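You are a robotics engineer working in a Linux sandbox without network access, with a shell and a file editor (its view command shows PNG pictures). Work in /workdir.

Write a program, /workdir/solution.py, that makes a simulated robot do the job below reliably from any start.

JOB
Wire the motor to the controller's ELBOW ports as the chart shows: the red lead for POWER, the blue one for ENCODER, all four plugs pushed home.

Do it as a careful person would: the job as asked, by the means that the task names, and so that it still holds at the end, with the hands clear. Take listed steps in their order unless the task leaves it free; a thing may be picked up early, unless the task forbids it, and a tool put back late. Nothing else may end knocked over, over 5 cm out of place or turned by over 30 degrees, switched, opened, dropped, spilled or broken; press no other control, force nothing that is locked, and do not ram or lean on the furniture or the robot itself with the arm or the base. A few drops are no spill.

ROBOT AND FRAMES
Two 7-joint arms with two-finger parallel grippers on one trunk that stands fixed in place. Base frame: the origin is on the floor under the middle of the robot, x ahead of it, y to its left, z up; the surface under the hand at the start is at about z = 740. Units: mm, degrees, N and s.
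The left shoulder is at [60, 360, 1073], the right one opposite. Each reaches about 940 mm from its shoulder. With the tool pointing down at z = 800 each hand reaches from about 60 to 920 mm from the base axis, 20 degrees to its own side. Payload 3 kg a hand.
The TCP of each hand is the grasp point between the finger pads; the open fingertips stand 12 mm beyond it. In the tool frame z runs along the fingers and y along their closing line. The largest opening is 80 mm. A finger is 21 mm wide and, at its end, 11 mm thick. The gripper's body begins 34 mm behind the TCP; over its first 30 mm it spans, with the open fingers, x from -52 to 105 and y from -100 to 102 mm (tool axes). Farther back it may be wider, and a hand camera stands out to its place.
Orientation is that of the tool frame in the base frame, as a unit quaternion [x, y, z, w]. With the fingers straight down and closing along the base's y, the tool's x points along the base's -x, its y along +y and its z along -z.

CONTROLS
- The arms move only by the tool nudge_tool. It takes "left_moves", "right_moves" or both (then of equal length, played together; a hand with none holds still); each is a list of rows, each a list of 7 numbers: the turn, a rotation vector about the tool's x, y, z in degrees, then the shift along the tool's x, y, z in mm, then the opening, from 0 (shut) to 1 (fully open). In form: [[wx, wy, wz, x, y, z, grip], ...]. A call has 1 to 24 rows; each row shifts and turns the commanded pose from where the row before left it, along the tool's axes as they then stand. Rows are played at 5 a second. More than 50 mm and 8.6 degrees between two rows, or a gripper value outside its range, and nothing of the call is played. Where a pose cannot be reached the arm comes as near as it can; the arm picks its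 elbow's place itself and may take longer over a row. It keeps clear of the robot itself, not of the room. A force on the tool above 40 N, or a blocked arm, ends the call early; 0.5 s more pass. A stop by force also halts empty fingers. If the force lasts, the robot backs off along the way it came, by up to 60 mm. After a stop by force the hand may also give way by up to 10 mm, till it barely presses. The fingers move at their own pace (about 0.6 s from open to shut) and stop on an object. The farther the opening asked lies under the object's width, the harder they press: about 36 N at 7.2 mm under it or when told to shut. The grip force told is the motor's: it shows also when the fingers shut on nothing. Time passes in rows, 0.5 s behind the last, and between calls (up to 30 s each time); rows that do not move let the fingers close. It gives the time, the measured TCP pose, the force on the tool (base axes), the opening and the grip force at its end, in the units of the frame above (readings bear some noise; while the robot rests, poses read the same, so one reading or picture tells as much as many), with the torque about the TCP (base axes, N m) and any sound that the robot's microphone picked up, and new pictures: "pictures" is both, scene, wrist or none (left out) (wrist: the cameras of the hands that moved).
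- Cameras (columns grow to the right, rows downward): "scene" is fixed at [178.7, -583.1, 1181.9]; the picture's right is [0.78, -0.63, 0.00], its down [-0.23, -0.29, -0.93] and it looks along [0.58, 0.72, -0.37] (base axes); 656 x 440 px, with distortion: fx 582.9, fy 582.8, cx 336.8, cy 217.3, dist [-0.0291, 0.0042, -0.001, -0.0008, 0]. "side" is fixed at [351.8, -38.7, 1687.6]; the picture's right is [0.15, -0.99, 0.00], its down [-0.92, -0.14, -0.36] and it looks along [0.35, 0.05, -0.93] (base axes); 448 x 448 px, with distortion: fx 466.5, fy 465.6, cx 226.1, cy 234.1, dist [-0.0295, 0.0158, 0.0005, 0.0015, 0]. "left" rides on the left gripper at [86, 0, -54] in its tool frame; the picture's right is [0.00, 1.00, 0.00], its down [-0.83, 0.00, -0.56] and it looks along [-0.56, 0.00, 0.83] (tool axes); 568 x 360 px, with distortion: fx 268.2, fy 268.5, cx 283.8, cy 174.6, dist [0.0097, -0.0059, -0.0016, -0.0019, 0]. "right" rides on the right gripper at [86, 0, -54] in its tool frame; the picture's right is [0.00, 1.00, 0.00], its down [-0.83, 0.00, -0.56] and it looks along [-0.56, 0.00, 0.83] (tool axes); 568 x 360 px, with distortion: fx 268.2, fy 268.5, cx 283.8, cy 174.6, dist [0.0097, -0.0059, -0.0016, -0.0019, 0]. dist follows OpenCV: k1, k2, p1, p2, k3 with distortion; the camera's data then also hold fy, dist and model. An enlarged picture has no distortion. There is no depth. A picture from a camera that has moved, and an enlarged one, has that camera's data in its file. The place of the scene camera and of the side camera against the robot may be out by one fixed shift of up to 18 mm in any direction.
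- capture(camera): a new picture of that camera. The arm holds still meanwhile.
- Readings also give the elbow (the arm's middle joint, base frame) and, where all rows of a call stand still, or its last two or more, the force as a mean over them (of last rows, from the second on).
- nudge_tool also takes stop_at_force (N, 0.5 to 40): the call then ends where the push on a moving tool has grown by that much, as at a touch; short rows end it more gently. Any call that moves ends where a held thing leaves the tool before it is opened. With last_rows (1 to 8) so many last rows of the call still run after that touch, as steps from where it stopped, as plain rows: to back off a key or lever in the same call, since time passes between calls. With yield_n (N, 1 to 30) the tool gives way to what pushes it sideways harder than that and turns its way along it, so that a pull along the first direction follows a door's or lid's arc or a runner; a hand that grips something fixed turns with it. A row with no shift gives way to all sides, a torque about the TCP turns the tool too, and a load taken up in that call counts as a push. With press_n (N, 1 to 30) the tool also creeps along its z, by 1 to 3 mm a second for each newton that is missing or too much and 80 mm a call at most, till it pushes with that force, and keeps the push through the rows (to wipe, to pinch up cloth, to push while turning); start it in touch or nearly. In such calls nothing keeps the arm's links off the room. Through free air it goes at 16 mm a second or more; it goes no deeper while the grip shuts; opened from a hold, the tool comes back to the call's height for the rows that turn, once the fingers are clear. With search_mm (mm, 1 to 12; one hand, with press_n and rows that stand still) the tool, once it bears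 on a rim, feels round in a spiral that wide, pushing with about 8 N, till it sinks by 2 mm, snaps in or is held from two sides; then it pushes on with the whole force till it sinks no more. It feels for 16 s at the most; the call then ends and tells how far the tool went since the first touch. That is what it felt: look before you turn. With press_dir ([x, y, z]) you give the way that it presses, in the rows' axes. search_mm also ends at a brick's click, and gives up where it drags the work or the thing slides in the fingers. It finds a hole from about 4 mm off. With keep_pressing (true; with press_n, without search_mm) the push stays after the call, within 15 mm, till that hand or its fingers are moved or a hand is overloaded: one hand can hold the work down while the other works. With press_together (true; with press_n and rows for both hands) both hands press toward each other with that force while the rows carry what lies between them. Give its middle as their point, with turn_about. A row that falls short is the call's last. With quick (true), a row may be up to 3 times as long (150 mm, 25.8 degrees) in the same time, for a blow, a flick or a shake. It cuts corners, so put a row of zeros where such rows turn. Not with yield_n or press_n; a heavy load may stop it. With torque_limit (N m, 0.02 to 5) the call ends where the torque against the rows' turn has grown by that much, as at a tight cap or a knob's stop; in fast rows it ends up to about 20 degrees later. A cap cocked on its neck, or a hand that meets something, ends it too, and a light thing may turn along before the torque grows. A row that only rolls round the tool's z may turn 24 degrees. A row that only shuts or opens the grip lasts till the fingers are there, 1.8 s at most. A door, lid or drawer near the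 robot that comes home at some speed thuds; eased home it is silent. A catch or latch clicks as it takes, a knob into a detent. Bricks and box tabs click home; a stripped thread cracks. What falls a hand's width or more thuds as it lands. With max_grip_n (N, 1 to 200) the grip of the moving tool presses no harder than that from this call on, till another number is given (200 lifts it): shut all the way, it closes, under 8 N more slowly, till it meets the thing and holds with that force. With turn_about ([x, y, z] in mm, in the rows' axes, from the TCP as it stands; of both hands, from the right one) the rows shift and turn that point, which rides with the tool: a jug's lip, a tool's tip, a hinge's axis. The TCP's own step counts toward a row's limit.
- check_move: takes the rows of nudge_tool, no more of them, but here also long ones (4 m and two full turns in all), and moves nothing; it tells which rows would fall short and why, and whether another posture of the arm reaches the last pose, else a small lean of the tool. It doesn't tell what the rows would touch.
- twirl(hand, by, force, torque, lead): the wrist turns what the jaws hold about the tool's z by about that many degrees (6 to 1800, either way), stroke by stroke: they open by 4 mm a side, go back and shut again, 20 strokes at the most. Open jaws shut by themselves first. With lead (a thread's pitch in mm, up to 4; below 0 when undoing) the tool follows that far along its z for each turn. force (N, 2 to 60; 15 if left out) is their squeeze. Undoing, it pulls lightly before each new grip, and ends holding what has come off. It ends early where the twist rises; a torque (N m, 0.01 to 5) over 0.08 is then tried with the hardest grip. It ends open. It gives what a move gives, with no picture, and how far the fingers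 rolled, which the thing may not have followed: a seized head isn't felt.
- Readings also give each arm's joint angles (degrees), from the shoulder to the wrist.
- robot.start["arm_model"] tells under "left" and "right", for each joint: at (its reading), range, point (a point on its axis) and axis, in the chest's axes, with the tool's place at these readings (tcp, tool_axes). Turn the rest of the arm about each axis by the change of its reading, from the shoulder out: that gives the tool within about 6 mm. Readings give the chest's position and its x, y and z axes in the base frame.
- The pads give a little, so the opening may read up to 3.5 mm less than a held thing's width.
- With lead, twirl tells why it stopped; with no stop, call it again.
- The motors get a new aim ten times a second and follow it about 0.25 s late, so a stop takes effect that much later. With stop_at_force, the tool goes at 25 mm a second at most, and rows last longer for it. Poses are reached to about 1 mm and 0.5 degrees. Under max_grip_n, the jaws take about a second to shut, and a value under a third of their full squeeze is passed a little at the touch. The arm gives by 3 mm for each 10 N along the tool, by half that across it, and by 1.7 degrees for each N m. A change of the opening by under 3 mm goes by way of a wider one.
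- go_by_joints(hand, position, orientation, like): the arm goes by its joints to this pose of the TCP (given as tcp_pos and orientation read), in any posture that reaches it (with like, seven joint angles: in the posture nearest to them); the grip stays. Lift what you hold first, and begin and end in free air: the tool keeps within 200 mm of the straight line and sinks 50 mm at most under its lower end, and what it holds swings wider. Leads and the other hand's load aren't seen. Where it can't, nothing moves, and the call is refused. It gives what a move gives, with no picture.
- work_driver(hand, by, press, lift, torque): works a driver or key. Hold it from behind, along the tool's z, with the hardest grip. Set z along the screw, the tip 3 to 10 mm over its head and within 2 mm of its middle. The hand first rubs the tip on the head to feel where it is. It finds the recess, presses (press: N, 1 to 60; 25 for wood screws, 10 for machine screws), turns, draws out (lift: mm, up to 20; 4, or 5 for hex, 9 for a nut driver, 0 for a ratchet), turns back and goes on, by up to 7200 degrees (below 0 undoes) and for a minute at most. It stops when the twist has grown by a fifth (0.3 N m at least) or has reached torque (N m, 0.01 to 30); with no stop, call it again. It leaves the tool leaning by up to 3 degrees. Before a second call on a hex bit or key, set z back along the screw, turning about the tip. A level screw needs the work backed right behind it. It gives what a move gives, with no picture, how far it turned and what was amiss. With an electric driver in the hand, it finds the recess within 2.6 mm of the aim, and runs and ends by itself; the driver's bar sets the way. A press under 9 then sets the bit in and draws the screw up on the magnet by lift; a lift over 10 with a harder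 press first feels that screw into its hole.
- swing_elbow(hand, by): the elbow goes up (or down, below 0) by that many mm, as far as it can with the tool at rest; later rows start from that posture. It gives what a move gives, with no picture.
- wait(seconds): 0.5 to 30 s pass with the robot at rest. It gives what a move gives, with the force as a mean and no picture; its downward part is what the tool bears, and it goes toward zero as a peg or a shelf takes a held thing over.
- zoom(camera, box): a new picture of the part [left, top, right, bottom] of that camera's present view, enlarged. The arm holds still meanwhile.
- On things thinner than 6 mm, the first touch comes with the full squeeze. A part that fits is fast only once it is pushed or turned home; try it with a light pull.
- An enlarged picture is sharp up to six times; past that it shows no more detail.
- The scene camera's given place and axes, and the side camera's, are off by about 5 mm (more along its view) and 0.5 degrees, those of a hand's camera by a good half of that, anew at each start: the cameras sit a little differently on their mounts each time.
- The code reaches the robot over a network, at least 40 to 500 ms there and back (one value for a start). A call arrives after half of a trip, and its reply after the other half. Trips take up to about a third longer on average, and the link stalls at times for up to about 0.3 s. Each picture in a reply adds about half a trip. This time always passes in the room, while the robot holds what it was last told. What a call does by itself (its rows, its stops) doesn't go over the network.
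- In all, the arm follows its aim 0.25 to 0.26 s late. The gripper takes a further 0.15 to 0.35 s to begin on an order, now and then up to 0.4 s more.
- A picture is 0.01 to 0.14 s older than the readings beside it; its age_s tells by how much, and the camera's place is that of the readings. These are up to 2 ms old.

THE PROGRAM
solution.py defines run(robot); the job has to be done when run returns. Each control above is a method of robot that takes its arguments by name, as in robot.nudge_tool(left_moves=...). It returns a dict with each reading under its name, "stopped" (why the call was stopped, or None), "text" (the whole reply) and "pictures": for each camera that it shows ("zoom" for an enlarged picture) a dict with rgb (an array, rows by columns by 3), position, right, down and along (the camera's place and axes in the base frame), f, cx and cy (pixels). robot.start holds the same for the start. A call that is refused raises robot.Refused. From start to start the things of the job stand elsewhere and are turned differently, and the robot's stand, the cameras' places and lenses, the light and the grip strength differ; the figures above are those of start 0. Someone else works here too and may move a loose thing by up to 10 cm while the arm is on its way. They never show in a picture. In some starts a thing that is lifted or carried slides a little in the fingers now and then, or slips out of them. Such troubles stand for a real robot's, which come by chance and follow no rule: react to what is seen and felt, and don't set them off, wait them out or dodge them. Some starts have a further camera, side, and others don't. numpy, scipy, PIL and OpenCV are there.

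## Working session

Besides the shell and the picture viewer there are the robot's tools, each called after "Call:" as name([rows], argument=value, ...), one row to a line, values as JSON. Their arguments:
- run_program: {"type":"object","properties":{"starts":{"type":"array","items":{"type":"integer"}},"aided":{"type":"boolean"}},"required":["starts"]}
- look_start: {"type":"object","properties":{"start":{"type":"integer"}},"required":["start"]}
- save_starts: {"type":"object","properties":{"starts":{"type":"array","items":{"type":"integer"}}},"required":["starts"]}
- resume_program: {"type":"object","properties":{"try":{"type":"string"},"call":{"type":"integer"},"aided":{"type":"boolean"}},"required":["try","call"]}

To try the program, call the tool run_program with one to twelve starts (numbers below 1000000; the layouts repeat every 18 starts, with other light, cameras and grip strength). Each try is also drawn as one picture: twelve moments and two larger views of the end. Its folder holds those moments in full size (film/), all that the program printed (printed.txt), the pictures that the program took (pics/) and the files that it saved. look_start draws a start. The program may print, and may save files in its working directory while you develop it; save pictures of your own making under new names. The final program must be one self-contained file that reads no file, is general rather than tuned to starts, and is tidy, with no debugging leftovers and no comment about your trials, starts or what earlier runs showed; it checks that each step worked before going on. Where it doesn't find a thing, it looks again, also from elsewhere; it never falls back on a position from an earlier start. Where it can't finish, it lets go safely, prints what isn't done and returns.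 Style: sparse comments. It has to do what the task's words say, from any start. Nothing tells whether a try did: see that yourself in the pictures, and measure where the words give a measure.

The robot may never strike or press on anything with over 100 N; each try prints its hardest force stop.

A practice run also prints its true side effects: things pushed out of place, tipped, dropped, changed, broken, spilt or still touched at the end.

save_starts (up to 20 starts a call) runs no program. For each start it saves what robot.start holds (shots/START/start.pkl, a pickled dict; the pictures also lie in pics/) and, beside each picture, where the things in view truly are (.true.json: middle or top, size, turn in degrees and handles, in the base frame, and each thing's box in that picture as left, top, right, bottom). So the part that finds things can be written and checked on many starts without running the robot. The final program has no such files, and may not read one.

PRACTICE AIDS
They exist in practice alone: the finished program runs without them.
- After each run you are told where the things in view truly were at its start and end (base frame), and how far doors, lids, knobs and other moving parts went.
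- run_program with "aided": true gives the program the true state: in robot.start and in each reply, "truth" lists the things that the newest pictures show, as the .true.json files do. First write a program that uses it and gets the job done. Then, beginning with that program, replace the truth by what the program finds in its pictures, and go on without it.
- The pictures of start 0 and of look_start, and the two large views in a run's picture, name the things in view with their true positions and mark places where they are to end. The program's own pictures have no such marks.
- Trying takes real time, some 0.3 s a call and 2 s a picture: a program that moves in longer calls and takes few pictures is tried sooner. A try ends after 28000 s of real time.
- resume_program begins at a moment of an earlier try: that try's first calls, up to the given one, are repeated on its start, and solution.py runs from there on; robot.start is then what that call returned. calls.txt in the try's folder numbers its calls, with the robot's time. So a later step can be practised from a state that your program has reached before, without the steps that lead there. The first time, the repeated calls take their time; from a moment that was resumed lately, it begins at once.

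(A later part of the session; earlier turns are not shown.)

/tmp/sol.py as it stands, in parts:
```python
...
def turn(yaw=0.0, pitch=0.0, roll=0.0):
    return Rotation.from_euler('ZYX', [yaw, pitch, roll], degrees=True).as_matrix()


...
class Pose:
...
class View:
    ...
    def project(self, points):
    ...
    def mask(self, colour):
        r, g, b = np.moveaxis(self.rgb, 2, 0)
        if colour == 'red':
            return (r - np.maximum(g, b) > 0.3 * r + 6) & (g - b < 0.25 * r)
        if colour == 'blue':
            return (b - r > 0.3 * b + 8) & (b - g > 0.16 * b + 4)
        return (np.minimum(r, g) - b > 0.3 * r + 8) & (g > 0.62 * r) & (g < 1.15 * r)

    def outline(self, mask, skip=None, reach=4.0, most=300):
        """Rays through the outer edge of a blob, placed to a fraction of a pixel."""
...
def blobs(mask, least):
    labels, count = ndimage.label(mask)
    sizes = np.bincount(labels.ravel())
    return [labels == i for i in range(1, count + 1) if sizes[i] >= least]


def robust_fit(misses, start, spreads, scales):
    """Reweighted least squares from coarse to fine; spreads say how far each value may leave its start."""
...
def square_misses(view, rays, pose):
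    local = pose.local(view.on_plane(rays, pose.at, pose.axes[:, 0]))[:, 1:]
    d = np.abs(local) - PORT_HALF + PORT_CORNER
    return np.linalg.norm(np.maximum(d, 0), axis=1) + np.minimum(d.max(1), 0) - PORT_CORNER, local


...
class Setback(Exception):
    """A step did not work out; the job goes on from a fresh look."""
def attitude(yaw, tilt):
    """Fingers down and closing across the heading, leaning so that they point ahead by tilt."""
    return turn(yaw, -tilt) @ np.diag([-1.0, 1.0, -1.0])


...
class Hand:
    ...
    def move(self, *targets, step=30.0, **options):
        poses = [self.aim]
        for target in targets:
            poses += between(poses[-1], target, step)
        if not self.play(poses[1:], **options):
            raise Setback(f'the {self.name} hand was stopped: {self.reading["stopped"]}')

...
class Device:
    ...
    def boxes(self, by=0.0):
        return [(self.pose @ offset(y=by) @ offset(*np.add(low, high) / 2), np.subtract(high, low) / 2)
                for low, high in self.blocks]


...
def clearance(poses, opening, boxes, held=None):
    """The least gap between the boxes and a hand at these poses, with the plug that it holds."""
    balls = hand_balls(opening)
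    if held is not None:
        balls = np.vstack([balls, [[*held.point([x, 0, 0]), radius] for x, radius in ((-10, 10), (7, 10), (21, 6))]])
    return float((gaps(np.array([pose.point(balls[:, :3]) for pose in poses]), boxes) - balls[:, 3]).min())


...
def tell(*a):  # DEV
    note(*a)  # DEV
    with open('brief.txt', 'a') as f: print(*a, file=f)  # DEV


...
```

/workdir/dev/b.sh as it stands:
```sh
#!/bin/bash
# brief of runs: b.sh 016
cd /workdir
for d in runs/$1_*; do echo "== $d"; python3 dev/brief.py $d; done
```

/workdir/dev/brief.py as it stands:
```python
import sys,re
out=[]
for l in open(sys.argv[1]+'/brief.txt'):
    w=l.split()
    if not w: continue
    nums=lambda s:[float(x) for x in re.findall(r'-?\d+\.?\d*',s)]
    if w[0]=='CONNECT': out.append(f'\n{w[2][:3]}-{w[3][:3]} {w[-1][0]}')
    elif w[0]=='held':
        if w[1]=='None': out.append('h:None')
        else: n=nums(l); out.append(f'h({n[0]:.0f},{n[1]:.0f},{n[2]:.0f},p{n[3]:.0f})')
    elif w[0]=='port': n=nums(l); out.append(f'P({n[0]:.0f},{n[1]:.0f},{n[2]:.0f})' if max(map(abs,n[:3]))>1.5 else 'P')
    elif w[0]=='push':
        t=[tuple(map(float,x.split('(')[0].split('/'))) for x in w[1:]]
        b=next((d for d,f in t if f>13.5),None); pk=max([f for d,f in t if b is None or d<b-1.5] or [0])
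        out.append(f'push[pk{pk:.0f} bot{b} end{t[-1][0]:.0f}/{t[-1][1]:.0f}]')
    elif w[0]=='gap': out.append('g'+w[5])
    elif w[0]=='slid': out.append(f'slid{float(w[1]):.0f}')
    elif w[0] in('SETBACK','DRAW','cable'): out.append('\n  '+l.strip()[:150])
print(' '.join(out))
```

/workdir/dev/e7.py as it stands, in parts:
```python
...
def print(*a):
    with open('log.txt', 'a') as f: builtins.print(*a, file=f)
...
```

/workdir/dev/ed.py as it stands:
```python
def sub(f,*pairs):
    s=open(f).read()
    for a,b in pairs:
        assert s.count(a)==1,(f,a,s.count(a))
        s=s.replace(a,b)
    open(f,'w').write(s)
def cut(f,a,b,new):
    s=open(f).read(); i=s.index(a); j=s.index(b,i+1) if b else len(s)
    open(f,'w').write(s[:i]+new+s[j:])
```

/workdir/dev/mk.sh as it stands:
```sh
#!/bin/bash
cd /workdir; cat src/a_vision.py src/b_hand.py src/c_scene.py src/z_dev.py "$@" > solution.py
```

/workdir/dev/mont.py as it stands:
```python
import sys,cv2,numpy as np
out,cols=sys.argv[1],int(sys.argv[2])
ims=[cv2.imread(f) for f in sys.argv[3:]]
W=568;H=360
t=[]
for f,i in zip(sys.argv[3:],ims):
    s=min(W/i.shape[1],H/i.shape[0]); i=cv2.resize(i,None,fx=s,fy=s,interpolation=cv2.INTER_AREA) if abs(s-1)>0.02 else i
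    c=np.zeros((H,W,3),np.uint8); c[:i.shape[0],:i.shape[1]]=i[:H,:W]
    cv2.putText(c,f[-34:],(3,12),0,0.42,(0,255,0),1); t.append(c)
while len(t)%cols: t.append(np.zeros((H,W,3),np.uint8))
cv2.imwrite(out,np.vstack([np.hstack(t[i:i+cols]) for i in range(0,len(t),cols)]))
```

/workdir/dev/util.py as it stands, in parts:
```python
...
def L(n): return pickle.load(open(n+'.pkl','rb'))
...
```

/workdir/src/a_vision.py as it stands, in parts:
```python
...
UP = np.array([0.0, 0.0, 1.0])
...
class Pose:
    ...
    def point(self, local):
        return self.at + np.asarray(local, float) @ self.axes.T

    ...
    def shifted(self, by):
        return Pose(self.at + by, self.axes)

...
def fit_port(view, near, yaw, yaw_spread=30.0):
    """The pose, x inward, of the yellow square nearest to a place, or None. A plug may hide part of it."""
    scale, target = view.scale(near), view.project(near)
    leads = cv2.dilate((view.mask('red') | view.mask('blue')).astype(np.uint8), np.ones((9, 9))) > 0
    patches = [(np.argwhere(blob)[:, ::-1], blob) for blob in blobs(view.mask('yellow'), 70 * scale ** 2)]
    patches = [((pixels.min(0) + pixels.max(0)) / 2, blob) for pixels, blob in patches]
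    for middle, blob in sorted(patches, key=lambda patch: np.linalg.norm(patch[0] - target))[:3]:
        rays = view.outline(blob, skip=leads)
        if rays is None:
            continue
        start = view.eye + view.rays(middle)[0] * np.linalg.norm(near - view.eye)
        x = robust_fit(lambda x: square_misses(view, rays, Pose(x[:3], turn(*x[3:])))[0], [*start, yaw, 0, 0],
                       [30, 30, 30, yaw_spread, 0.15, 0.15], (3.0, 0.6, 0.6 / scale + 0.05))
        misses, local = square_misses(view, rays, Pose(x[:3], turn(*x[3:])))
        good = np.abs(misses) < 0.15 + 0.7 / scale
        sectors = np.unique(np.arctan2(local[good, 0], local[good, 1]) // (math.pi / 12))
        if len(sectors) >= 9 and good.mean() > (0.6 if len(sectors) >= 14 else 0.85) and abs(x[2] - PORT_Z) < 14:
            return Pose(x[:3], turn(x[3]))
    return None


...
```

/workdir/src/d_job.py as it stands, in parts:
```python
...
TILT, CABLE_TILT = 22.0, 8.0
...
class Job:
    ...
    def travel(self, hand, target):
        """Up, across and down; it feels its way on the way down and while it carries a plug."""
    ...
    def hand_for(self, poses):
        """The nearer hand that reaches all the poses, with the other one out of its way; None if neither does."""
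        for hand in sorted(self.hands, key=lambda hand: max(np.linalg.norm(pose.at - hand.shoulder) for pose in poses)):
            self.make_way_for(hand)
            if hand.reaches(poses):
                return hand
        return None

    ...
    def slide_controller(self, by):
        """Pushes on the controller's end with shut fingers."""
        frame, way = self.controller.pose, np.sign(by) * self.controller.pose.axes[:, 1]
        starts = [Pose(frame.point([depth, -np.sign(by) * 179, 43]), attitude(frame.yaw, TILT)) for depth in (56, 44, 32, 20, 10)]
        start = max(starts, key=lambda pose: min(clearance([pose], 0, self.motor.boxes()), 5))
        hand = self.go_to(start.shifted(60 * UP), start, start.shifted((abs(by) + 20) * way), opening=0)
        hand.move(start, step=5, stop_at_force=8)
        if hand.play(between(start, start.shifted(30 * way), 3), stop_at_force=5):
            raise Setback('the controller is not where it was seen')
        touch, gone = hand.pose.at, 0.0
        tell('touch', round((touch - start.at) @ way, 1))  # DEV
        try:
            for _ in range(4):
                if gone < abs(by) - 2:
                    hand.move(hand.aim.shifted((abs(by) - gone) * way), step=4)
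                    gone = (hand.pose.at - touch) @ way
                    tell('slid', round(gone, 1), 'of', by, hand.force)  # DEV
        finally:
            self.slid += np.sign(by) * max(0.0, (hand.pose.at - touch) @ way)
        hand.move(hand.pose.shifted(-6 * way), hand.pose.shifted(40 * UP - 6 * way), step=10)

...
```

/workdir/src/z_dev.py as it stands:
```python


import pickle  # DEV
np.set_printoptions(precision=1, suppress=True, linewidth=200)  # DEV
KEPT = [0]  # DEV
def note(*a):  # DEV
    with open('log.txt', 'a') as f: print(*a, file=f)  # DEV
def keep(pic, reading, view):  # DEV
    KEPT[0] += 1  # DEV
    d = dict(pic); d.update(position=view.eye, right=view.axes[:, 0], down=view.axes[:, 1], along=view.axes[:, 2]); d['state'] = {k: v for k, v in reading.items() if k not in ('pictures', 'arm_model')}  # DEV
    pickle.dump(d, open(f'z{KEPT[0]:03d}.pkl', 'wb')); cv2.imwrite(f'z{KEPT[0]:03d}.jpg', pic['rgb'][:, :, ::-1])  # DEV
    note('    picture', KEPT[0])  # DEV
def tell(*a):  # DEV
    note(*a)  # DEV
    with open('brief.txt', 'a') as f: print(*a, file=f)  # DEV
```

Call:
run_program(starts=[17,10,0,2,4,5,6,7,8,11])

```text
start 17: the program ran to its end; ended at 525 s after 368 calls; force stops 0; side effects: none; picture: runs/017_start17/film.png
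truly, at the start (base frame, mm): red lead middle [634.0, -94.0, 743.0]; red plug middle [701.0, 137.0, 747.0], turned -74.0 degrees; red plug middle [814.0, -267.0, 747.0], turned -74.0 degrees; blue lead middle [605.0, -51.0, 743.0]; blue plug middle [693.0, 42.0, 747.0], turned -98.0 degrees; blue plug middle [665.0, -166.0, 747.0], turned -98.0 degrees; black arm controller middle [846.0, 123.0, 783.0], turned -86.0 degrees
truly, at the end (base frame, mm): red lead middle [619.0, 13.0, 755.0]; red plug middle [769.0, 191.0, 780.0], turned -85.0 degrees; red plug middle [750.0, -165.0, 780.0], turned -87.0 degrees; blue lead middle [681.0, -34.0, 764.0]; blue plug middle [782.0, 44.0, 780.0], turned -86.0 degrees; blue plug middle [750.0, -115.0, 780.0], turned -87.0 degrees
All four plugs are home.
515

start 10: the program ran to its end; ended at 442 s after 385 calls; force stops 0; side effects: none; picture: runs/017_start10/film.png
truly, at the start (base frame, mm): red lead middle [555.0, -107.0, 743.0]; red plug middle [690.0, 89.0, 747.0], turned -96.0 degrees; red plug middle [643.0, -329.0, 747.0], turned -96.0 degrees; blue lead middle [642.0, -236.0, 743.0]; blue plug middle [644.0, -107.0, 747.0], turned -55.0 degrees; blue plug middle [764.0, -279.0, 747.0], turned -55.0 degrees; black arm controller middle [844.0, 16.0, 783.0], turned -103.0 degrees
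truly, at the end (base frame, mm): red lead middle [686.0, -65.0, 754.0]; red plug middle [800.0, 126.0, 780.0], turned -103.0 degrees; red plug middle [798.0, -266.0, 780.0], turned -89.0 degrees; blue lead middle [709.0, -114.0, 770.0]; blue plug middle [768.0, -18.0, 780.0], turned -103.0 degrees; blue plug middle [797.0, -216.0, 780.0], turned -88.0 degrees
All four plugs are home.
434

start 0: the program ran to its end; ended at 472 s after 408 calls; force stops 0; side effects: none; picture: runs/017_start0/film.png
truly, at the start (base frame, mm): red lead middle [533.0, 77.0, 742.0]; red plug middle [674.0, 269.0, 747.0], turned -98.0 degrees; red plug middle [613.0, -147.0, 747.0], turned -99.0 degrees; blue lead middle [607.0, -46.0, 743.0]; blue plug middle [668.0, 68.0, 747.0], turned -82.0 degrees; blue plug middle [696.0, -140.0, 747.0], turned -83.0 degrees; black arm controller middle [831.0, 97.0, 783.0], turned -97.0 degrees; elbow motor middle [825.0, -193.0, 796.0], turned -115.0 degrees
truly, at the end (base frame, mm): red lead middle [639.0, 39.0, 754.0]; red plug middle [773.0, 187.0, 780.0], turned -97.0 degrees; red plug middle [747.0, -183.0, 780.0], turned -116.0 degrees; blue lead middle [681.0, -36.0, 763.0]; blue plug middle [755.0, 40.0, 780.0], turned -98.0 degrees; blue plug middle [769.0, -139.0, 780.0], turned -115.0 degrees
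All four plugs are home.
465

start 2: the program ran to its end; ended at 462 s after 364 calls; force stops 0; side effects: none; picture: runs/017_start2/film.png
truly, at the start (base frame, mm): red lead middle [585.0, -58.0, 743.0]; red plug middle [699.0, 146.0, 747.0], turned -92.0 degrees; red plug middle [683.0, -274.0, 747.0], turned -94.0 degrees; blue lead middle [573.0, -80.0, 747.0]; blue plug middle [640.0, 33.0, 748.0], turned -83.0 degrees; blue plug middle [657.0, -174.0, 747.0], turned -81.0 degrees; elbow motor middle [814.0, -273.0, 796.0], turned -96.0 degrees; black arm controller middle [825.0, -25.0, 783.0], turned -85.0 degrees
truly, at the end (base frame, mm): red lead middle [605.0, -116.0, 754.0]; red plug middle [744.0, 42.0, 780.0], turned -86.0 degrees; red plug middle [737.0, -290.0, 780.0], turned -96.0 degrees; blue lead middle [663.0, -170.0, 761.0]; blue plug middle [758.0, -105.0, 780.0], turned -86.0 degrees; blue plug middle [744.0, -240.0, 780.0], turned -95.0 degrees; elbow motor middle [814.0, -273.0, 796.0], turned -96.0 degrees
All four plugs are home.
454

start 4: the program ran to its end; ended at 400 s after 352 calls; force stops 0; side effects: none; picture: runs/017_start4/film.png
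truly, at the start (base frame, mm): red lead middle [615.0, 53.0, 744.0]; red plug middle [719.0, 269.0, 747.0], turned -86.0 degrees; red plug middle [740.0, -150.0, 747.0], turned -91.0 degrees; blue lead middle [622.0, 70.0, 744.0]; blue plug middle [642.0, 196.0, 748.0], turned -64.0 degrees; blue plug middle [738.0, 10.0, 747.0], turned -63.0 degrees; elbow motor middle [852.0, -39.0, 796.0], turned -83.0 degrees; black arm controller middle [845.0, 199.0, 783.0], turned -85.0 degrees
truly, at the end (base frame, mm): red lead middle [666.0, 67.0, 754.0]; red plug middle [764.0, 266.0, 780.0], turned -85.0 degrees; red plug middle [780.0, -73.0, 780.0], turned -83.0 degrees; blue lead middle [692.0, 46.0, 762.0]; blue plug middle [779.0, 119.0, 780.0], turned -85.0 degrees; blue plug middle [775.0, -23.0, 780.0], turned -81.0 degrees
All four plugs are home.
391

start 5: the program ran to its end; ended at 464 s after 411 calls; force stops 0; side effects: none; picture: runs/017_start5/film.png
truly, at the start (base frame, mm): red lead middle [556.0, -4.0, 743.0]; red plug middle [597.0, 230.0, 747.0], turned -72.0 degrees; red plug middle [728.0, -169.0, 747.0], turned -72.0 degrees; blue lead middle [593.0, -26.0, 743.0]; blue plug middle [613.0, 101.0, 747.0], turned -64.0 degrees; blue plug middle [707.0, -87.0, 747.0], turned -64.0 degrees; black arm controller middle [840.0, 83.0, 783.0], turned -97.0 degrees; elbow motor middle [847.0, -165.0, 796.0], turned -106.0 degrees
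truly, at the end (base frame, mm): red lead middle [652.0, 35.0, 754.0]; red plug middle [783.0, 172.0, 780.0], turned -98.0 degrees; red plug middle [767.0, -168.0, 780.0], turned -106.0 degrees; blue lead middle [688.0, -38.0, 762.0]; blue plug middle [763.0, 26.0, 780.0], turned -99.0 degrees; blue plug middle [783.0, -120.0, 780.0], turned -106.0 degrees
All four plugs are home.
457

start 6: the program ran to its end; ended at 463 s after 396 calls; force stops 0; side effects: none; picture: runs/017_start6/film.png
truly, at the start (base frame, mm): red lead middle [519.0, 106.0, 735.0]; red plug middle [684.0, 276.0, 747.0], turned -106.0 degrees; red plug middle [566.0, -127.0, 748.0], turned -106.0 degrees; blue lead middle [600.0, 104.0, 743.0]; blue plug middle [698.0, 188.0, 747.0], turned -103.0 degrees; blue plug middle [649.0, -16.0, 747.0], turned -103.0 degrees; elbow motor middle [823.0, -105.0, 796.0], turned -113.0 degrees; black arm controller middle [852.0, 155.0, 783.0], turned -102.0 degrees
truly, at the end (base frame, mm): red lead middle [651.0, 118.0, 754.0]; red plug middle [797.0, 250.0, 780.0], turned -101.0 degrees; red plug middle [745.0, -98.0, 780.0], turned -113.0 degrees; blue lead middle [684.0, 44.0, 763.0]; blue plug middle [769.0, 105.0, 780.0], turned -102.0 degrees; blue plug middle [766.0, -53.0, 780.0], turned -113.0 degrees
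All four plugs are home.
456

start 7: the program ran to its end; ended at 505 s after 409 calls; force stops 0; side effects: none; picture: runs/017_start7/film.png
truly, at the start (base frame, mm): red lead middle [530.0, -20.0, 741.0]; red plug middle [636.0, 193.0, 747.0], turned -88.0 degrees; red plug middle [648.0, -227.0, 747.0], turned -88.0 degrees; blue lead middle [631.0, -82.0, 743.0]; blue plug middle [700.0, 28.0, 747.0], turned -86.0 degrees; blue plug middle [713.0, -182.0, 747.0], turned -86.0 degrees
truly, at the end (base frame, mm): red lead middle [651.0, -20.0, 754.0]; red plug middle [743.0, 125.0, 780.0], turned -91.0 degrees; red plug middle [815.0, -203.0, 780.0], turned -105.0 degrees; blue lead middle [703.0, -96.0, 763.0]; blue plug middle [739.0, -22.0, 780.0], turned -92.0 degrees; blue plug middle [830.0, -155.0, 780.0], turned -104.0 degrees
All four plugs are home.
497

start 8: the program ran to its end; ended at 554 s after 424 calls; force stops 0; side effects: none; picture: runs/017_start8/film.png
truly, at the start (base frame, mm): red lead middle [541.0, 42.0, 742.0]; red plug middle [697.0, 222.0, 747.0], turned -103.0 degrees; red plug middle [603.0, -188.0, 747.0], turned -103.0 degrees; blue lead middle [600.0, 45.0, 743.0]; blue plug middle [678.0, 148.0, 747.0], turned -91.0 degrees; blue plug middle [673.0, -62.0, 747.0], turned -91.0 degrees; elbow motor middle [849.0, -170.0, 796.0], turned -114.0 degrees; black arm controller middle [854.0, 91.0, 783.0], turned -112.0 degrees
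truly, at the end (base frame, mm): red lead middle [692.0, 74.0, 754.0]; red plug middle [839.0, 232.0, 780.0], turned -112.0 degrees; red plug middle [771.0, -161.0, 780.0], turned -114.0 degrees; blue lead middle [719.0, 9.0, 768.0]; blue plug middle [783.0, 95.0, 780.0], turned -113.0 degrees; blue plug middle [794.0, -117.0, 780.0], turned -114.0 degrees
Not done: the controller is not back in its place. Last setback: the work is out of reach.
[no plug shows in the controller's POWER port] [the work is out of reach] [the work is out of reach] [the work is out of reach] [the work is out of reach] 554

start 11: the program ran to its end; ended at 388 s after 347 calls; force stops 0; side effects: none; picture: runs/017_start11/film.png
truly, at the start (base frame, mm): red lead middle [595.0, -119.0, 744.0]; red plug middle [649.0, 112.0, 747.0], turned -74.0 degrees; red plug middle [749.0, -295.0, 747.0], turned -77.0 degrees; blue lead middle [586.0, -41.0, 745.0]; blue plug middle [659.0, 59.0, 747.0], turned -95.0 degrees; blue plug middle [666.0, -142.0, 748.0], turned -88.0 degrees; black arm controller middle [846.0, 72.0, 783.0], turned -106.0 degrees
truly, at the end (base frame, mm): red lead middle [664.0, -10.0, 759.0]; red plug middle [795.0, 163.0, 780.0], turned -106.0 degrees; red plug middle [738.0, -207.0, 780.0], turned -93.0 degrees; blue lead middle [672.0, -55.0, 764.0]; blue plug middle [755.0, 21.0, 780.0], turned -106.0 degrees; blue plug middle [743.0, -157.0, 780.0], turned -94.0 degrees
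All four plugs are home.
381
```

```bash
cd /workdir; dev/b.sh 017
```

```text
== runs/017_start0
slid27 slid42 
mot-ENC r P h(6,-1,-9,p-0) push[pk12 bot12.3 end13/24] g0.04 
con-ENC l P h(7,-0,-9,p0) push[pk12 bot12.6 end16/16] g-0.09 
con-POW l P h(8,-0,-8,p-1) push[pk11 bot10.2 end13/16] g0.07 
mot-POW r P h(6,-1,-9,p0) push[pk11 bot8.6 end9/23] g-0.01 slid22 slid34 g-0.09 g0.04 g0.11 g0.0
== runs/017_start10
slid12 slid22 
mot-ENC r P(2,-1,0) h(7,-0,-8,p-0) push[pk10 bot11.9 end12/22] g-0.08 
con-ENC r P(-2,1,1) h(6,-0,-8,p-0) push[pk11 bot10.8 end16/17] g0.16 
con-POW l P h(9,-0,-9,p0) push[pk12 bot9.8 end14/18] g0.31 
mot-POW r P(3,-0,0) h(5,-0,-9,p-0) push[pk11 bot7.2 end7/25] g0.12 g0.19 g-0.03 g0.26 g0.16
== runs/017_start11

mot-ENC r P h(3,-1,-9,p2) push[pk11 bot10.3 end10/23] g-0.06 
con-ENC l P h(7,0,-9,p-0) push[pk11 bot12.0 end13/23] g0.09 
mot-POW r P h(6,-1,-9,p-0) push[pk11 bot9.1 end10/23] g0.18 
con-POW l P h(8,-0,-9,p-0) push[pk11 bot9.7 end10/23] g-0.09 g0.07 g-0.1 g-0.09 g0.19
== runs/017_start17

con-ENC l P h(8,-0,-9,p0) push[pk11 bot13.1 end16/22] g0.09 
mot-ENC r P h(6,-0,-9,p-0) push[pk13 bot11.4 end11/25] g-0.23 
mot-POW N 
  DRAW red [ 814.4 -267.6  747.2] [ 680.  -242.4  755. ] -38 [-30.   0.   0.] 
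  cable [ 680.7 -242.1  753.5] 3.4 [-0.2  0.6  0.3] 
mot-POW r P h(5,0,-10,p0) push[pk11 bot7.8 end8/23] g-0.07 
con-POW l P h(9,-0,-9,p0) push[pk10 bot11.0 end13/22] g-0.0 g0.01 g-0.2 g-0.02 g-0.15
== runs/017_start2

mot-ENC r P h(6,1,-9,p-0) push[pk12 bot12.2 end12/24] g-0.33 
con-ENC r P(-2,-0,1) h(5,1,-8,p0) push[pk11 bot10.9 end11/27] g-0.02 
mot-POW r P h(7,0,-9,p-1) push[pk11 bot10.0 end10/22] g-0.08 
con-POW l P h(10,-0,-10,p-2) push[pk11 bot11.9 end12/22] g-0.02 g-0.02 g-0.07 g0.22 g-0.08
== runs/017_start4

mot-ENC r P h(4,-1,-9,p-3) push[pk11 bot10.2 end10/24] g-0.26 
con-ENC l P h(6,0,-9,p2) push[pk10 bot11.8 end12/24] g-0.19 
mot-POW r P h(6,-1,-8,p-0) push[pk10 bot8.6 end9/23] g-0.1 
con-POW l P h(7,1,-9,p-0) push[pk10 bot9.4 end10/25] g-0.04 g-0.14 g0.03 g-0.1 g-0.15
== runs/017_start5
slid57 slid66 
mot-ENC r P h(6,1,-9,p-2) push[pk12 bot11.5 end12/24] g-0.25 
con-ENC l P h(9,0,-10,p-4) push[pk11 bot13.6 end17/15] g-0.16 
mot-POW r P h(6,1,-9,p-1) push[pk10 bot8.8 end9/23] g0.01 
con-POW l P h(9,-0,-9,p-1) push[pk12 bot9.5 end12/24] g-0.02 slid48 slid59 g-0.08 g0.0 g0.03 g-0.07
== runs/017_start6
slid37 slid51 
con-ENC l P h(9,-0,-9,p-1) push[pk11 bot13.6 end16/15] g-0.08 
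mot-ENC r P h(7,0,-9,p-1) push[pk12 bot11.6 end12/23] g-0.15 
con-POW l P h(9,-0,-9,p-0) push[pk12 botNone end13/12] g-0.02 
mot-POW r P h(7,-0,-8,p-1) push[pk12 bot9.2 end9/23] g-0.15 slid31 slid43 g-0.02 g-0.09 g0.06 g-0.1
== runs/017_start7
slid74 slid84 
con-ENC l P h(8,-0,-9,p-0) push[pk11 bot12.9 end16/14] g0.02 
mot-ENC r P h(7,0,-9,p-0) push[pk11 bot13.5 end16/24] g0.09 
con-POW l P h(7,-0,-8,p0) push[pk11 bot10.0 end14/15] g0.23 
mot-POW r P h(8,-0,-9,p-0) push[pk10 bot9.5 end10/23] g0.2 slid64 slid75 g0.16 g0.17 g0.21 g0.01
== runs/017_start8
slid45 slid50 
mot-ENC r P h(5,0,-8,p-0) push[pk13 bot11.4 end13/23] g-0.1 
con-ENC l P h(9,0,-9,p-1) push[pk12 bot14.4 end17/15] g-0.16 
con-POW l P h(7,-0,-10,p-0) push[pk12 bot9.2 end14/13] 
  SETBACK no plug shows in the controller's POWER port g-0.0 
mot-POW r P h(7,0,-9,p-0) push[pk12 bot9.7 end10/24] g-0.27 
  SETBACK the work is out of reach 
  SETBACK the work is out of reach 
  SETBACK the work is out of reach 
  SETBACK the work is out of reach
```

```bash
cd /workdir && grep -B22 "SETBACK no plug" runs/017_start8/log.txt | cut -c1-160; grep '^controller' runs/017_start8/brief.txt | cut -c1-60 | uniq
```

```text
    377.2 left [530. 160. 930.] [-0.2  2.7 -0.6] [ 0.  -0.3 -1.3] 79.5 
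    379.8 right [ 530. -160.  930.] [-0.9  0.9 -0.1] [ 0.3 -0.1  0.1] 79.9 
    picture 76
    port right [ 784.6 -168.   780. ] [ 786.2 -167.7  779.6] -23.3 red
    picture 77
    port left [793.2  88.9 780. ] [793.2  90.3 781. ] -22.4 blue
    picture 78
    port right [ 809.4 -127.1  780. ] [ 806.4 -122.1  780. ] -23.5 blue
motor [ 850.5 -169.9  780. ] -24.7 False True
    picture 79
    port left [863.8 222.6 780. ] [851.1 225.9 780.8] -22.3 red
controller [879.5 134.6 780. ] -23.0 True True
    picture 80
    lying red [ 604.6 -181.8  747.7] -51 0.82 0.0 0.25
  red [ 605.  -181.9  747.2] -51
    386.7 right [ 450. -400. 1000.] [ 0.2 -1.2 -0.6] [-0.3  0.8  0.1] 79.9 
    390.4 left [871.5 218.4 890. ] [-0.6  0.7  1.7] [-0.2 -1.2  0.7] 32.2 
    picture 81
    392.4 left [869.4 251.8 890. ] [-0.6  1.4  0.1] [0.1 0.1 0. ] 32.2 
    picture 82
    394.6 left [846.  196.6 890. ] [ 0.8 -0.5 -0.2] [-0.1 -0.5 -0.4] 32.2 
    picture 83
SETBACK no plug shows in the controller's POWER port
controller [858.2  87.7 780. ] -22.2 False False
controller [853.7  90.7 780. ] -21.9 False False
controller [874.5 136.4 780. ] -22.7 False False
controller [874.5 136.2 780. ] -22.6 False False
controller [876.3 135.4 780. ] -21.7 False True
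controller [879.5 134.6 780. ] -23.0 True True
controller [879.2 134.4 780. ] -22.9 True True
controller [879.2 134.4 780. ] -23.1 True True
controller [879.4 134.7 780. ] -23.0 True True
controller [879.7 134.5 780. ] -22.9 True True
```

View /workdir/runs/017_start8/film.png

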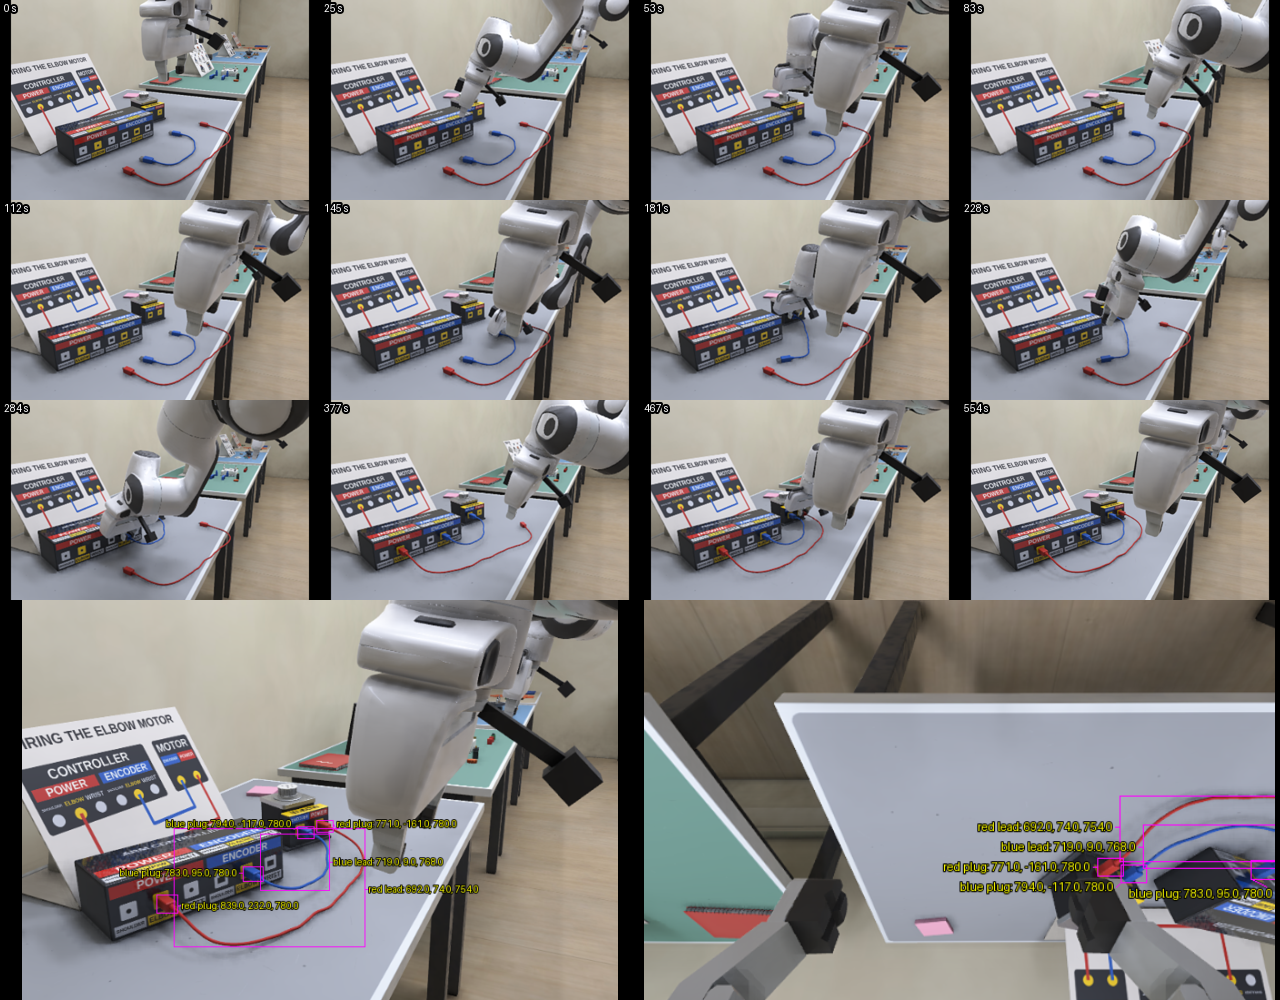

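```bash
cd /workdir && python3 dev/mont.py v/m.png 3 runs/017_start8/z08[123].jpg; cat > dev/tp.py <<'EOF'
from util import *
import sys,glob,re; sys.path.insert(0,'/tmp')
import sol
from sol import *
sol.note=print
d='/workdir/runs/017_start8'
P=np.array([851.1,225.9,780]); YAW=-23
for n in (81,82,83):
        v=View(L(f'{d}/z{n:03d}')); spot=P
        scale=v.scale(spot); target=v.project(spot)
        leads = cv2.dilate((v.mask('red') | v.mask('blue')).astype(np.uint8), np.ones((9, 9))) > 0
        out=[]
        for blob in blobs(v.mask('yellow'), 30 * scale ** 2):
            px=np.argwhere(blob)[:,::-1]; mid=(px.min(0)+px.max(0))/2
            if np.linalg.norm(mid-v.project(P))>15*scale: continue
            rays=v.outline(blob,skip=leads)
            start = v.eye + v.rays(mid)[0] * np.linalg.norm(spot - v.eye)
            x = robust_fit(lambda x: square_misses(v, rays, Pose(x[:3], turn(*x[3:])))[0], [*start, YAW, 0, 0],[30, 30, 30, .3, 0.15, 0.15], (3.0, 0.6, 0.6 / scale + 0.05))
            misses, local = square_misses(v, rays, Pose(x[:3], turn(*x[3:])))
            good = np.abs(misses) < 0.15 + 0.7 / scale
            sectors = np.unique(np.arctan2(local[good, 0], local[good, 1]) // (math.pi / 12))
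            out.append((round(blob.sum()/scale**2),x[:3]-P,round(x[3],1),round(good.mean(),2),len(sectors)))
        print(n,out)
EOF
./py dev/tp.py
```

```text
81 [(121, array([1.5, 0.3, 0.7]), np.float64(-22.9), np.float64(0.84), 11)]
82 [(128, array([1.4, 0.7, 0.7]), np.float64(-23.1), np.float64(0.8), 10)]
83 [(146, array([1.2, 0.3, 0.7]), np.float64(-22.8), np.float64(0.85), 12)]
```

View /workdir/v/m.png

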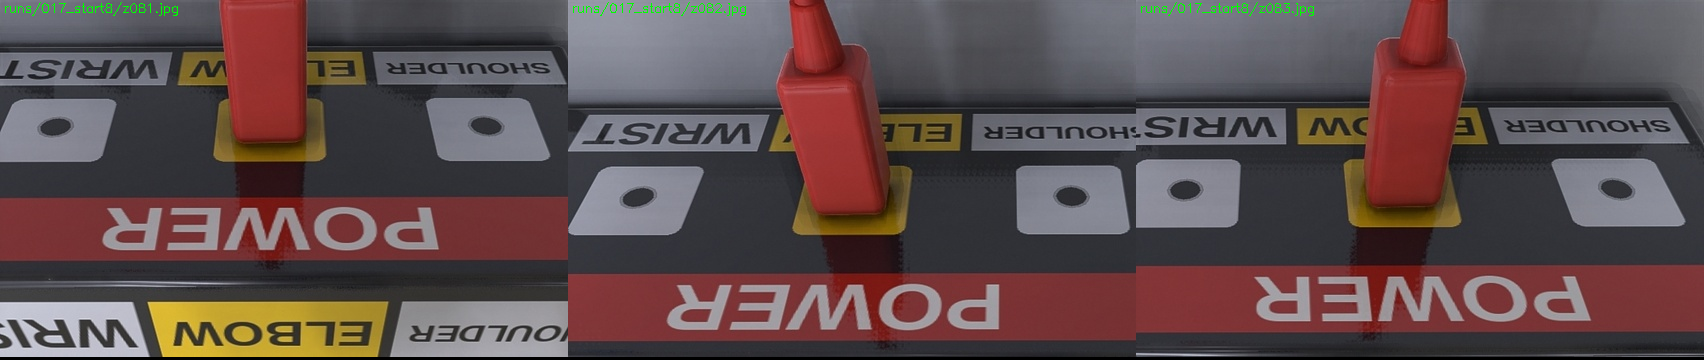

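```bash
cd /workdir && python3 - <<'EOF'
import sys; sys.path.insert(0,'/workdir/dev')
from ed import *
sub('/workdir/src/a_vision.py',("(0.6 if len(sectors) >= 14 else 0.85)","(0.6 if len(sectors) >= 14 else 0.72)"))
f='/workdir/src/d_job.py'
cut(f,'''        starts = [Pose(frame.point([depth''','''        hand.move(start, step=5''','''        starts = [Pose(frame.point([depth, -np.sign(by) * 179, 32 + tilt / 2]), attitude(frame.yaw, tilt))
                  for depth in (56, 44, 32, 20, 10) for tilt in (TILT, 36)]
        for start in sorted(starts, key=lambda pose: -min(clearance([pose], 0, self.motor.boxes()), 5)):
            hand = self.hand_for([start.shifted(60 * UP), start, start.shifted((abs(by) + 20) * way)])
            if hand:
                break
        else:
            raise Setback("the controller's end is out of reach")
        tell('slide from', frame.local(start.at))  # DEV
        hand.opening = 0
        self.travel(hand, start.shifted(60 * UP))
''')
EOF
dev/mk.sh src/d_job.py
```

```text
(no output)
```

Call:
run_program(starts=[1808,1813,1814,1815,1816,1801,1803,5400,5402,5404,5407,5410])

```text
start 1808: the program ran to its end; ended at 491 s after 425 calls; force stops 0; side effects: none; picture: runs/018_start1808/film.png
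truly, at the start (base frame, mm): red lead middle [541.0, 42.0, 742.0]; red plug middle [697.0, 222.0, 747.0], turned -103.0 degrees; red plug middle [603.0, -188.0, 747.0], turned -103.0 degrees; blue lead middle [600.0, 45.0, 743.0]; blue plug middle [678.0, 148.0, 747.0], turned -91.0 degrees; blue plug middle [673.0, -62.0, 747.0], turned -91.0 degrees; elbow motor middle [849.0, -170.0, 796.0], turned -114.0 degrees
truly, at the end (base frame, mm): red lead middle [685.0, 64.0, 754.0]; red plug middle [820.0, 194.0, 780.0], turned -112.0 degrees; red plug middle [770.0, -163.0, 780.0], turned -113.0 degrees; blue lead middle [701.0, -13.0, 763.0]; blue plug middle [765.0, 57.0, 780.0], turned -113.0 degrees; blue plug middle [792.0, -117.0, 780.0], turned -113.0 degrees
All four plugs are home.
484

start 1813: the program ran to its end; ended at 562 s after 430 calls; force stops 0; side effects: none; picture: runs/018_start1813/film.png
truly, at the start (base frame, mm): red lead middle [592.0, -101.0, 743.0]; red plug middle [703.0, 108.0, 747.0], turned -90.0 degrees; red plug middle [703.0, -312.0, 747.0], turned -90.0 degrees; blue lead middle [614.0, -44.0, 743.0]; blue plug middle [705.0, 48.0, 747.0], turned -99.0 degrees; blue plug middle [672.0, -160.0, 747.0], turned -99.0 degrees; black arm controller middle [833.0, 78.0, 783.0], turned -84.0 degrees
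truly, at the end (base frame, mm): red lead middle [658.0, -37.0, 753.0]; red plug middle [760.0, 153.0, 779.0], turned -85.0 degrees; red plug middle [798.0, -212.0, 780.0], turned -88.0 degrees; blue lead middle [703.0, -84.0, 765.0]; blue plug middle [773.0, 6.0, 780.0], turned -87.0 degrees; blue plug middle [799.0, -162.0, 780.0], turned -88.0 degrees
All four plugs are home.
554

start 1814: the program ran to its end; ended at 528 s after 399 calls; force stops 0; side effects: none; picture: runs/018_start1814/film.png
truly, at the start (base frame, mm): red lead middle [530.0, 44.0, 740.0]; red plug middle [687.0, 222.0, 747.0], turned -104.0 degrees; red plug middle [588.0, -186.0, 747.0], turned -104.0 degrees; blue lead middle [640.0, 38.0, 743.0]; blue plug middle [719.0, 140.0, 747.0], turned -93.0 degrees; blue plug middle [710.0, -70.0, 747.0], turned -92.0 degrees; elbow motor middle [870.0, -188.0, 796.0], turned -86.0 degrees; black arm controller middle [835.0, 49.0, 783.0], turned -90.0 degrees
truly, at the end (base frame, mm): red lead middle [665.0, -39.0, 754.0]; red plug middle [771.0, 131.0, 780.0], turned -93.0 degrees; red plug middle [796.0, -218.0, 780.0], turned -86.0 degrees; blue lead middle [695.0, -98.0, 765.0]; blue plug middle [764.0, -17.0, 780.0], turned -93.0 degrees; blue plug middle [794.0, -168.0, 780.0], turned -86.0 degrees
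All four plugs are home.
520

start 1815: the program ran to its end; ended at 391 s after 347 calls; force stops 0; side effects: none; picture: runs/018_start1815/film.png
truly, at the start (base frame, mm): red lead middle [542.0, -2.0, 743.0]; red plug middle [660.0, 205.0, 747.0], turned -92.0 degrees; red plug middle [648.0, -215.0, 747.0], turned -92.0 degrees; blue lead middle [614.0, -20.0, 743.0]; blue plug middle [721.0, 52.0, 747.0], turned -110.0 degrees; blue plug middle [648.0, -145.0, 747.0], turned -110.0 degrees; elbow motor middle [831.0, -146.0, 796.0], turned -91.0 degrees
truly, at the end (base frame, mm): red lead middle [658.0, 29.0, 754.0]; red plug middle [804.0, 192.0, 780.0], turned -99.0 degrees; red plug middle [755.0, -170.0, 780.0], turned -91.0 degrees; blue lead middle [688.0, -28.0, 767.0]; blue plug middle [782.0, 46.0, 780.0], turned -99.0 degrees; blue plug middle [758.0, -119.0, 780.0], turned -91.0 degrees
All four plugs are home.
384

start 1816: the program ran to its end; ended at 539 s after 397 calls; force stops 0; side effects: none; picture: runs/018_start1816/film.png
truly, at the start (base frame, mm): red lead middle [540.0, -20.0, 743.0]; red plug middle [657.0, 187.0, 747.0], turned -91.0 degrees; red plug middle [646.0, -233.0, 747.0], turned -91.0 degrees; blue lead middle [604.0, -69.0, 743.0]; blue plug middle [654.0, 50.0, 747.0], turned -77.0 degrees; blue plug middle [701.0, -155.0, 747.0], turned -77.0 degrees; elbow motor middle [856.0, -188.0, 796.0], turned -110.0 degrees; black arm controller middle [836.0, 100.0, 783.0], turned -80.0 degrees
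truly, at the end (base frame, mm): red lead middle [635.0, 6.0, 754.0]; red plug middle [758.0, 167.0, 780.0], turned -82.0 degrees; red plug middle [777.0, -185.0, 780.0], turned -110.0 degrees; blue lead middle [702.0, -55.0, 761.0]; blue plug middle [779.0, 21.0, 780.0], turned -84.0 degrees; blue plug middle [796.0, -139.0, 780.0], turned -110.0 degrees
All four plugs are home.
530

start 1801: the program ran to its end; ended at 539 s after 362 calls; force stops 0; side effects: none; picture: runs/018_start1801/film.png
truly, at the start (base frame, mm): red lead middle [585.0, -48.0, 743.0]; red plug middle [647.0, 182.0, 747.0], turned -77.0 degrees; red plug middle [740.0, -228.0, 747.0], turned -77.0 degrees; blue lead middle [593.0, -7.0, 743.0]; blue plug middle [642.0, 113.0, 747.0], turned -77.0 degrees; blue plug middle [690.0, -91.0, 747.0], turned -77.0 degrees; black arm controller middle [833.0, 160.0, 783.0], turned -89.0 degrees; elbow motor middle [845.0, -111.0, 796.0], turned -89.0 degrees
truly, at the end (base frame, mm): red lead middle [639.0, 46.0, 754.0]; red plug middle [759.0, 230.0, 780.0], turned -87.0 degrees; red plug middle [770.0, -138.0, 780.0], turned -89.0 degrees; blue lead middle [685.0, -4.0, 766.0]; blue plug middle [765.0, 83.0, 780.0], turned -89.0 degrees; blue plug middle [771.0, -88.0, 780.0], turned -88.0 degrees
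All four plugs are home.
530

start 1803: the program ran to its end; ended at 602 s after 404 calls; force stops 0; side effects: none; picture: runs/018_start1803/film.png
truly, at the start (base frame, mm): red lead middle [564.0, -2.0, 743.0]; red plug middle [660.0, 215.0, 747.0], turned -86.0 degrees; red plug middle [690.0, -204.0, 747.0], turned -86.0 degrees; blue lead middle [620.0, -50.0, 743.0]; blue plug middle [657.0, 74.0, 747.0], turned -71.0 degrees; blue plug middle [726.0, -124.0, 747.0], turned -71.0 degrees; black arm controller middle [805.0, 143.0, 783.0], turned -89.0 degrees
truly, at the end (base frame, mm): red lead middle [636.0, 86.0, 754.0]; red plug middle [734.0, 223.0, 780.0], turned -90.0 degrees; red plug middle [801.0, -98.0, 780.0], turned -111.0 degrees; blue lead middle [696.0, 2.0, 760.0]; blue plug middle [734.0, 75.0, 780.0], turned -91.0 degrees; blue plug middle [820.0, -52.0, 780.0], turned -110.0 degrees
All four plugs are home.
592

start 5400: the program ran to its end; ended at 577 s after 412 calls; force stops 0; side effects: none; picture: runs/018_start5400/film.png
truly, at the start (base frame, mm): red lead middle [533.0, 77.0, 742.0]; red plug middle [674.0, 269.0, 747.0], turned -98.0 degrees; red plug middle [613.0, -147.0, 747.0], turned -99.0 degrees; blue lead middle [607.0, -46.0, 743.0]; blue plug middle [668.0, 68.0, 747.0], turned -82.0 degrees; blue plug middle [696.0, -140.0, 747.0], turned -83.0 degrees; black arm controller middle [831.0, 97.0, 783.0], turned -97.0 degrees; elbow motor middle [825.0, -193.0, 796.0], turned -115.0 degrees
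truly, at the end (base frame, mm): red lead middle [638.0, 38.0, 754.0]; red plug middle [771.0, 187.0, 780.0], turned -97.0 degrees; red plug middle [746.0, -183.0, 780.0], turned -115.0 degrees; blue lead middle [680.0, -35.0, 764.0]; blue plug middle [753.0, 40.0, 780.0], turned -98.0 degrees; blue plug middle [769.0, -139.0, 780.0], turned -115.0 degrees
All four plugs are home.
569

start 5402: the program ran to its end; ended at 453 s after 371 calls; force stops 0; side effects: none; picture: runs/018_start5402/film.png
truly, at the start (base frame, mm): red lead middle [585.0, -58.0, 743.0]; red plug middle [699.0, 146.0, 747.0], turned -92.0 degrees; red plug middle [683.0, -274.0, 747.0], turned -94.0 degrees; blue lead middle [573.0, -80.0, 747.0]; blue plug middle [640.0, 33.0, 748.0], turned -83.0 degrees; blue plug middle [657.0, -174.0, 747.0], turned -81.0 degrees; elbow motor middle [814.0, -273.0, 796.0], turned -96.0 degrees; black arm controller middle [825.0, -25.0, 783.0], turned -85.0 degrees
truly, at the end (base frame, mm): red lead middle [605.0, -116.0, 755.0]; red plug middle [744.0, 42.0, 780.0], turned -85.0 degrees; red plug middle [737.0, -290.0, 780.0], turned -96.0 degrees; blue lead middle [663.0, -170.0, 761.0]; blue plug middle [758.0, -105.0, 780.0], turned -86.0 degrees; blue plug middle [744.0, -240.0, 780.0], turned -95.0 degrees; elbow motor middle [814.0, -273.0, 796.0], turned -96.0 degrees
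All four plugs are home.
445

start 5404: the program ran to its end; ended at 449 s after 356 calls; force stops 0; side effects: none; picture: runs/018_start5404/film.png
truly, at the start (base frame, mm): red lead middle [615.0, 53.0, 744.0]; red plug middle [719.0, 269.0, 747.0], turned -86.0 degrees; red plug middle [740.0, -150.0, 747.0], turned -91.0 degrees; blue lead middle [622.0, 70.0, 744.0]; blue plug middle [642.0, 196.0, 748.0], turned -64.0 degrees; blue plug middle [738.0, 10.0, 747.0], turned -63.0 degrees; elbow motor middle [852.0, -39.0, 796.0], turned -83.0 degrees; black arm controller middle [845.0, 199.0, 783.0], turned -85.0 degrees
truly, at the end (base frame, mm): red lead middle [667.0, 67.0, 754.0]; red plug middle [766.0, 267.0, 780.0], turned -85.0 degrees; red plug middle [780.0, -73.0, 780.0], turned -82.0 degrees; blue lead middle [692.0, 46.0, 761.0]; blue plug middle [779.0, 120.0, 780.0], turned -86.0 degrees; blue plug middle [776.0, -23.0, 780.0], turned -83.0 degrees
All four plugs are home.
440

start 5407: the program ran to its end; ended at 464 s after 410 calls; force stops 0; side effects: none; picture: runs/018_start5407/film.png
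truly, at the start (base frame, mm): red lead middle [530.0, -20.0, 741.0]; red plug middle [636.0, 193.0, 747.0], turned -88.0 degrees; red plug middle [648.0, -227.0, 747.0], turned -88.0 degrees; blue lead middle [631.0, -82.0, 743.0]; blue plug middle [700.0, 28.0, 747.0], turned -86.0 degrees; blue plug middle [713.0, -182.0, 747.0], turned -86.0 degrees; black arm controller middle [810.0, 41.0, 783.0], turned -92.0 degrees
truly, at the end (base frame, mm): red lead middle [650.0, -22.0, 754.0]; red plug middle [741.0, 124.0, 780.0], turned -91.0 degrees; red plug middle [814.0, -204.0, 780.0], turned -105.0 degrees; blue lead middle [702.0, -97.0, 763.0]; blue plug middle [738.0, -24.0, 780.0], turned -92.0 degrees; blue plug middle [828.0, -157.0, 780.0], turned -104.0 degrees
All four plugs are home.
457

start 5410: the program ran to its end; ended at 461 s after 409 calls; force stops 0; side effects: none; picture: runs/018_start5410/film.png
truly, at the start (base frame, mm): red lead middle [555.0, -107.0, 743.0]; red plug middle [690.0, 89.0, 747.0], turned -96.0 degrees; red plug middle [643.0, -329.0, 747.0], turned -96.0 degrees; blue lead middle [642.0, -236.0, 743.0]; blue plug middle [644.0, -107.0, 747.0], turned -55.0 degrees; blue plug middle [764.0, -279.0, 747.0], turned -55.0 degrees; black arm controller middle [844.0, 16.0, 783.0], turned -103.0 degrees
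truly, at the end (base frame, mm): red lead middle [685.0, -67.0, 753.0]; red plug middle [799.0, 124.0, 780.0], turned -102.0 degrees; red plug middle [797.0, -266.0, 779.0], turned -88.0 degrees; blue lead middle [709.0, -115.0, 768.0]; blue plug middle [767.0, -20.0, 780.0], turned -103.0 degrees; blue plug middle [797.0, -216.0, 780.0], turned -88.0 degrees
All four plugs are home.
453
```

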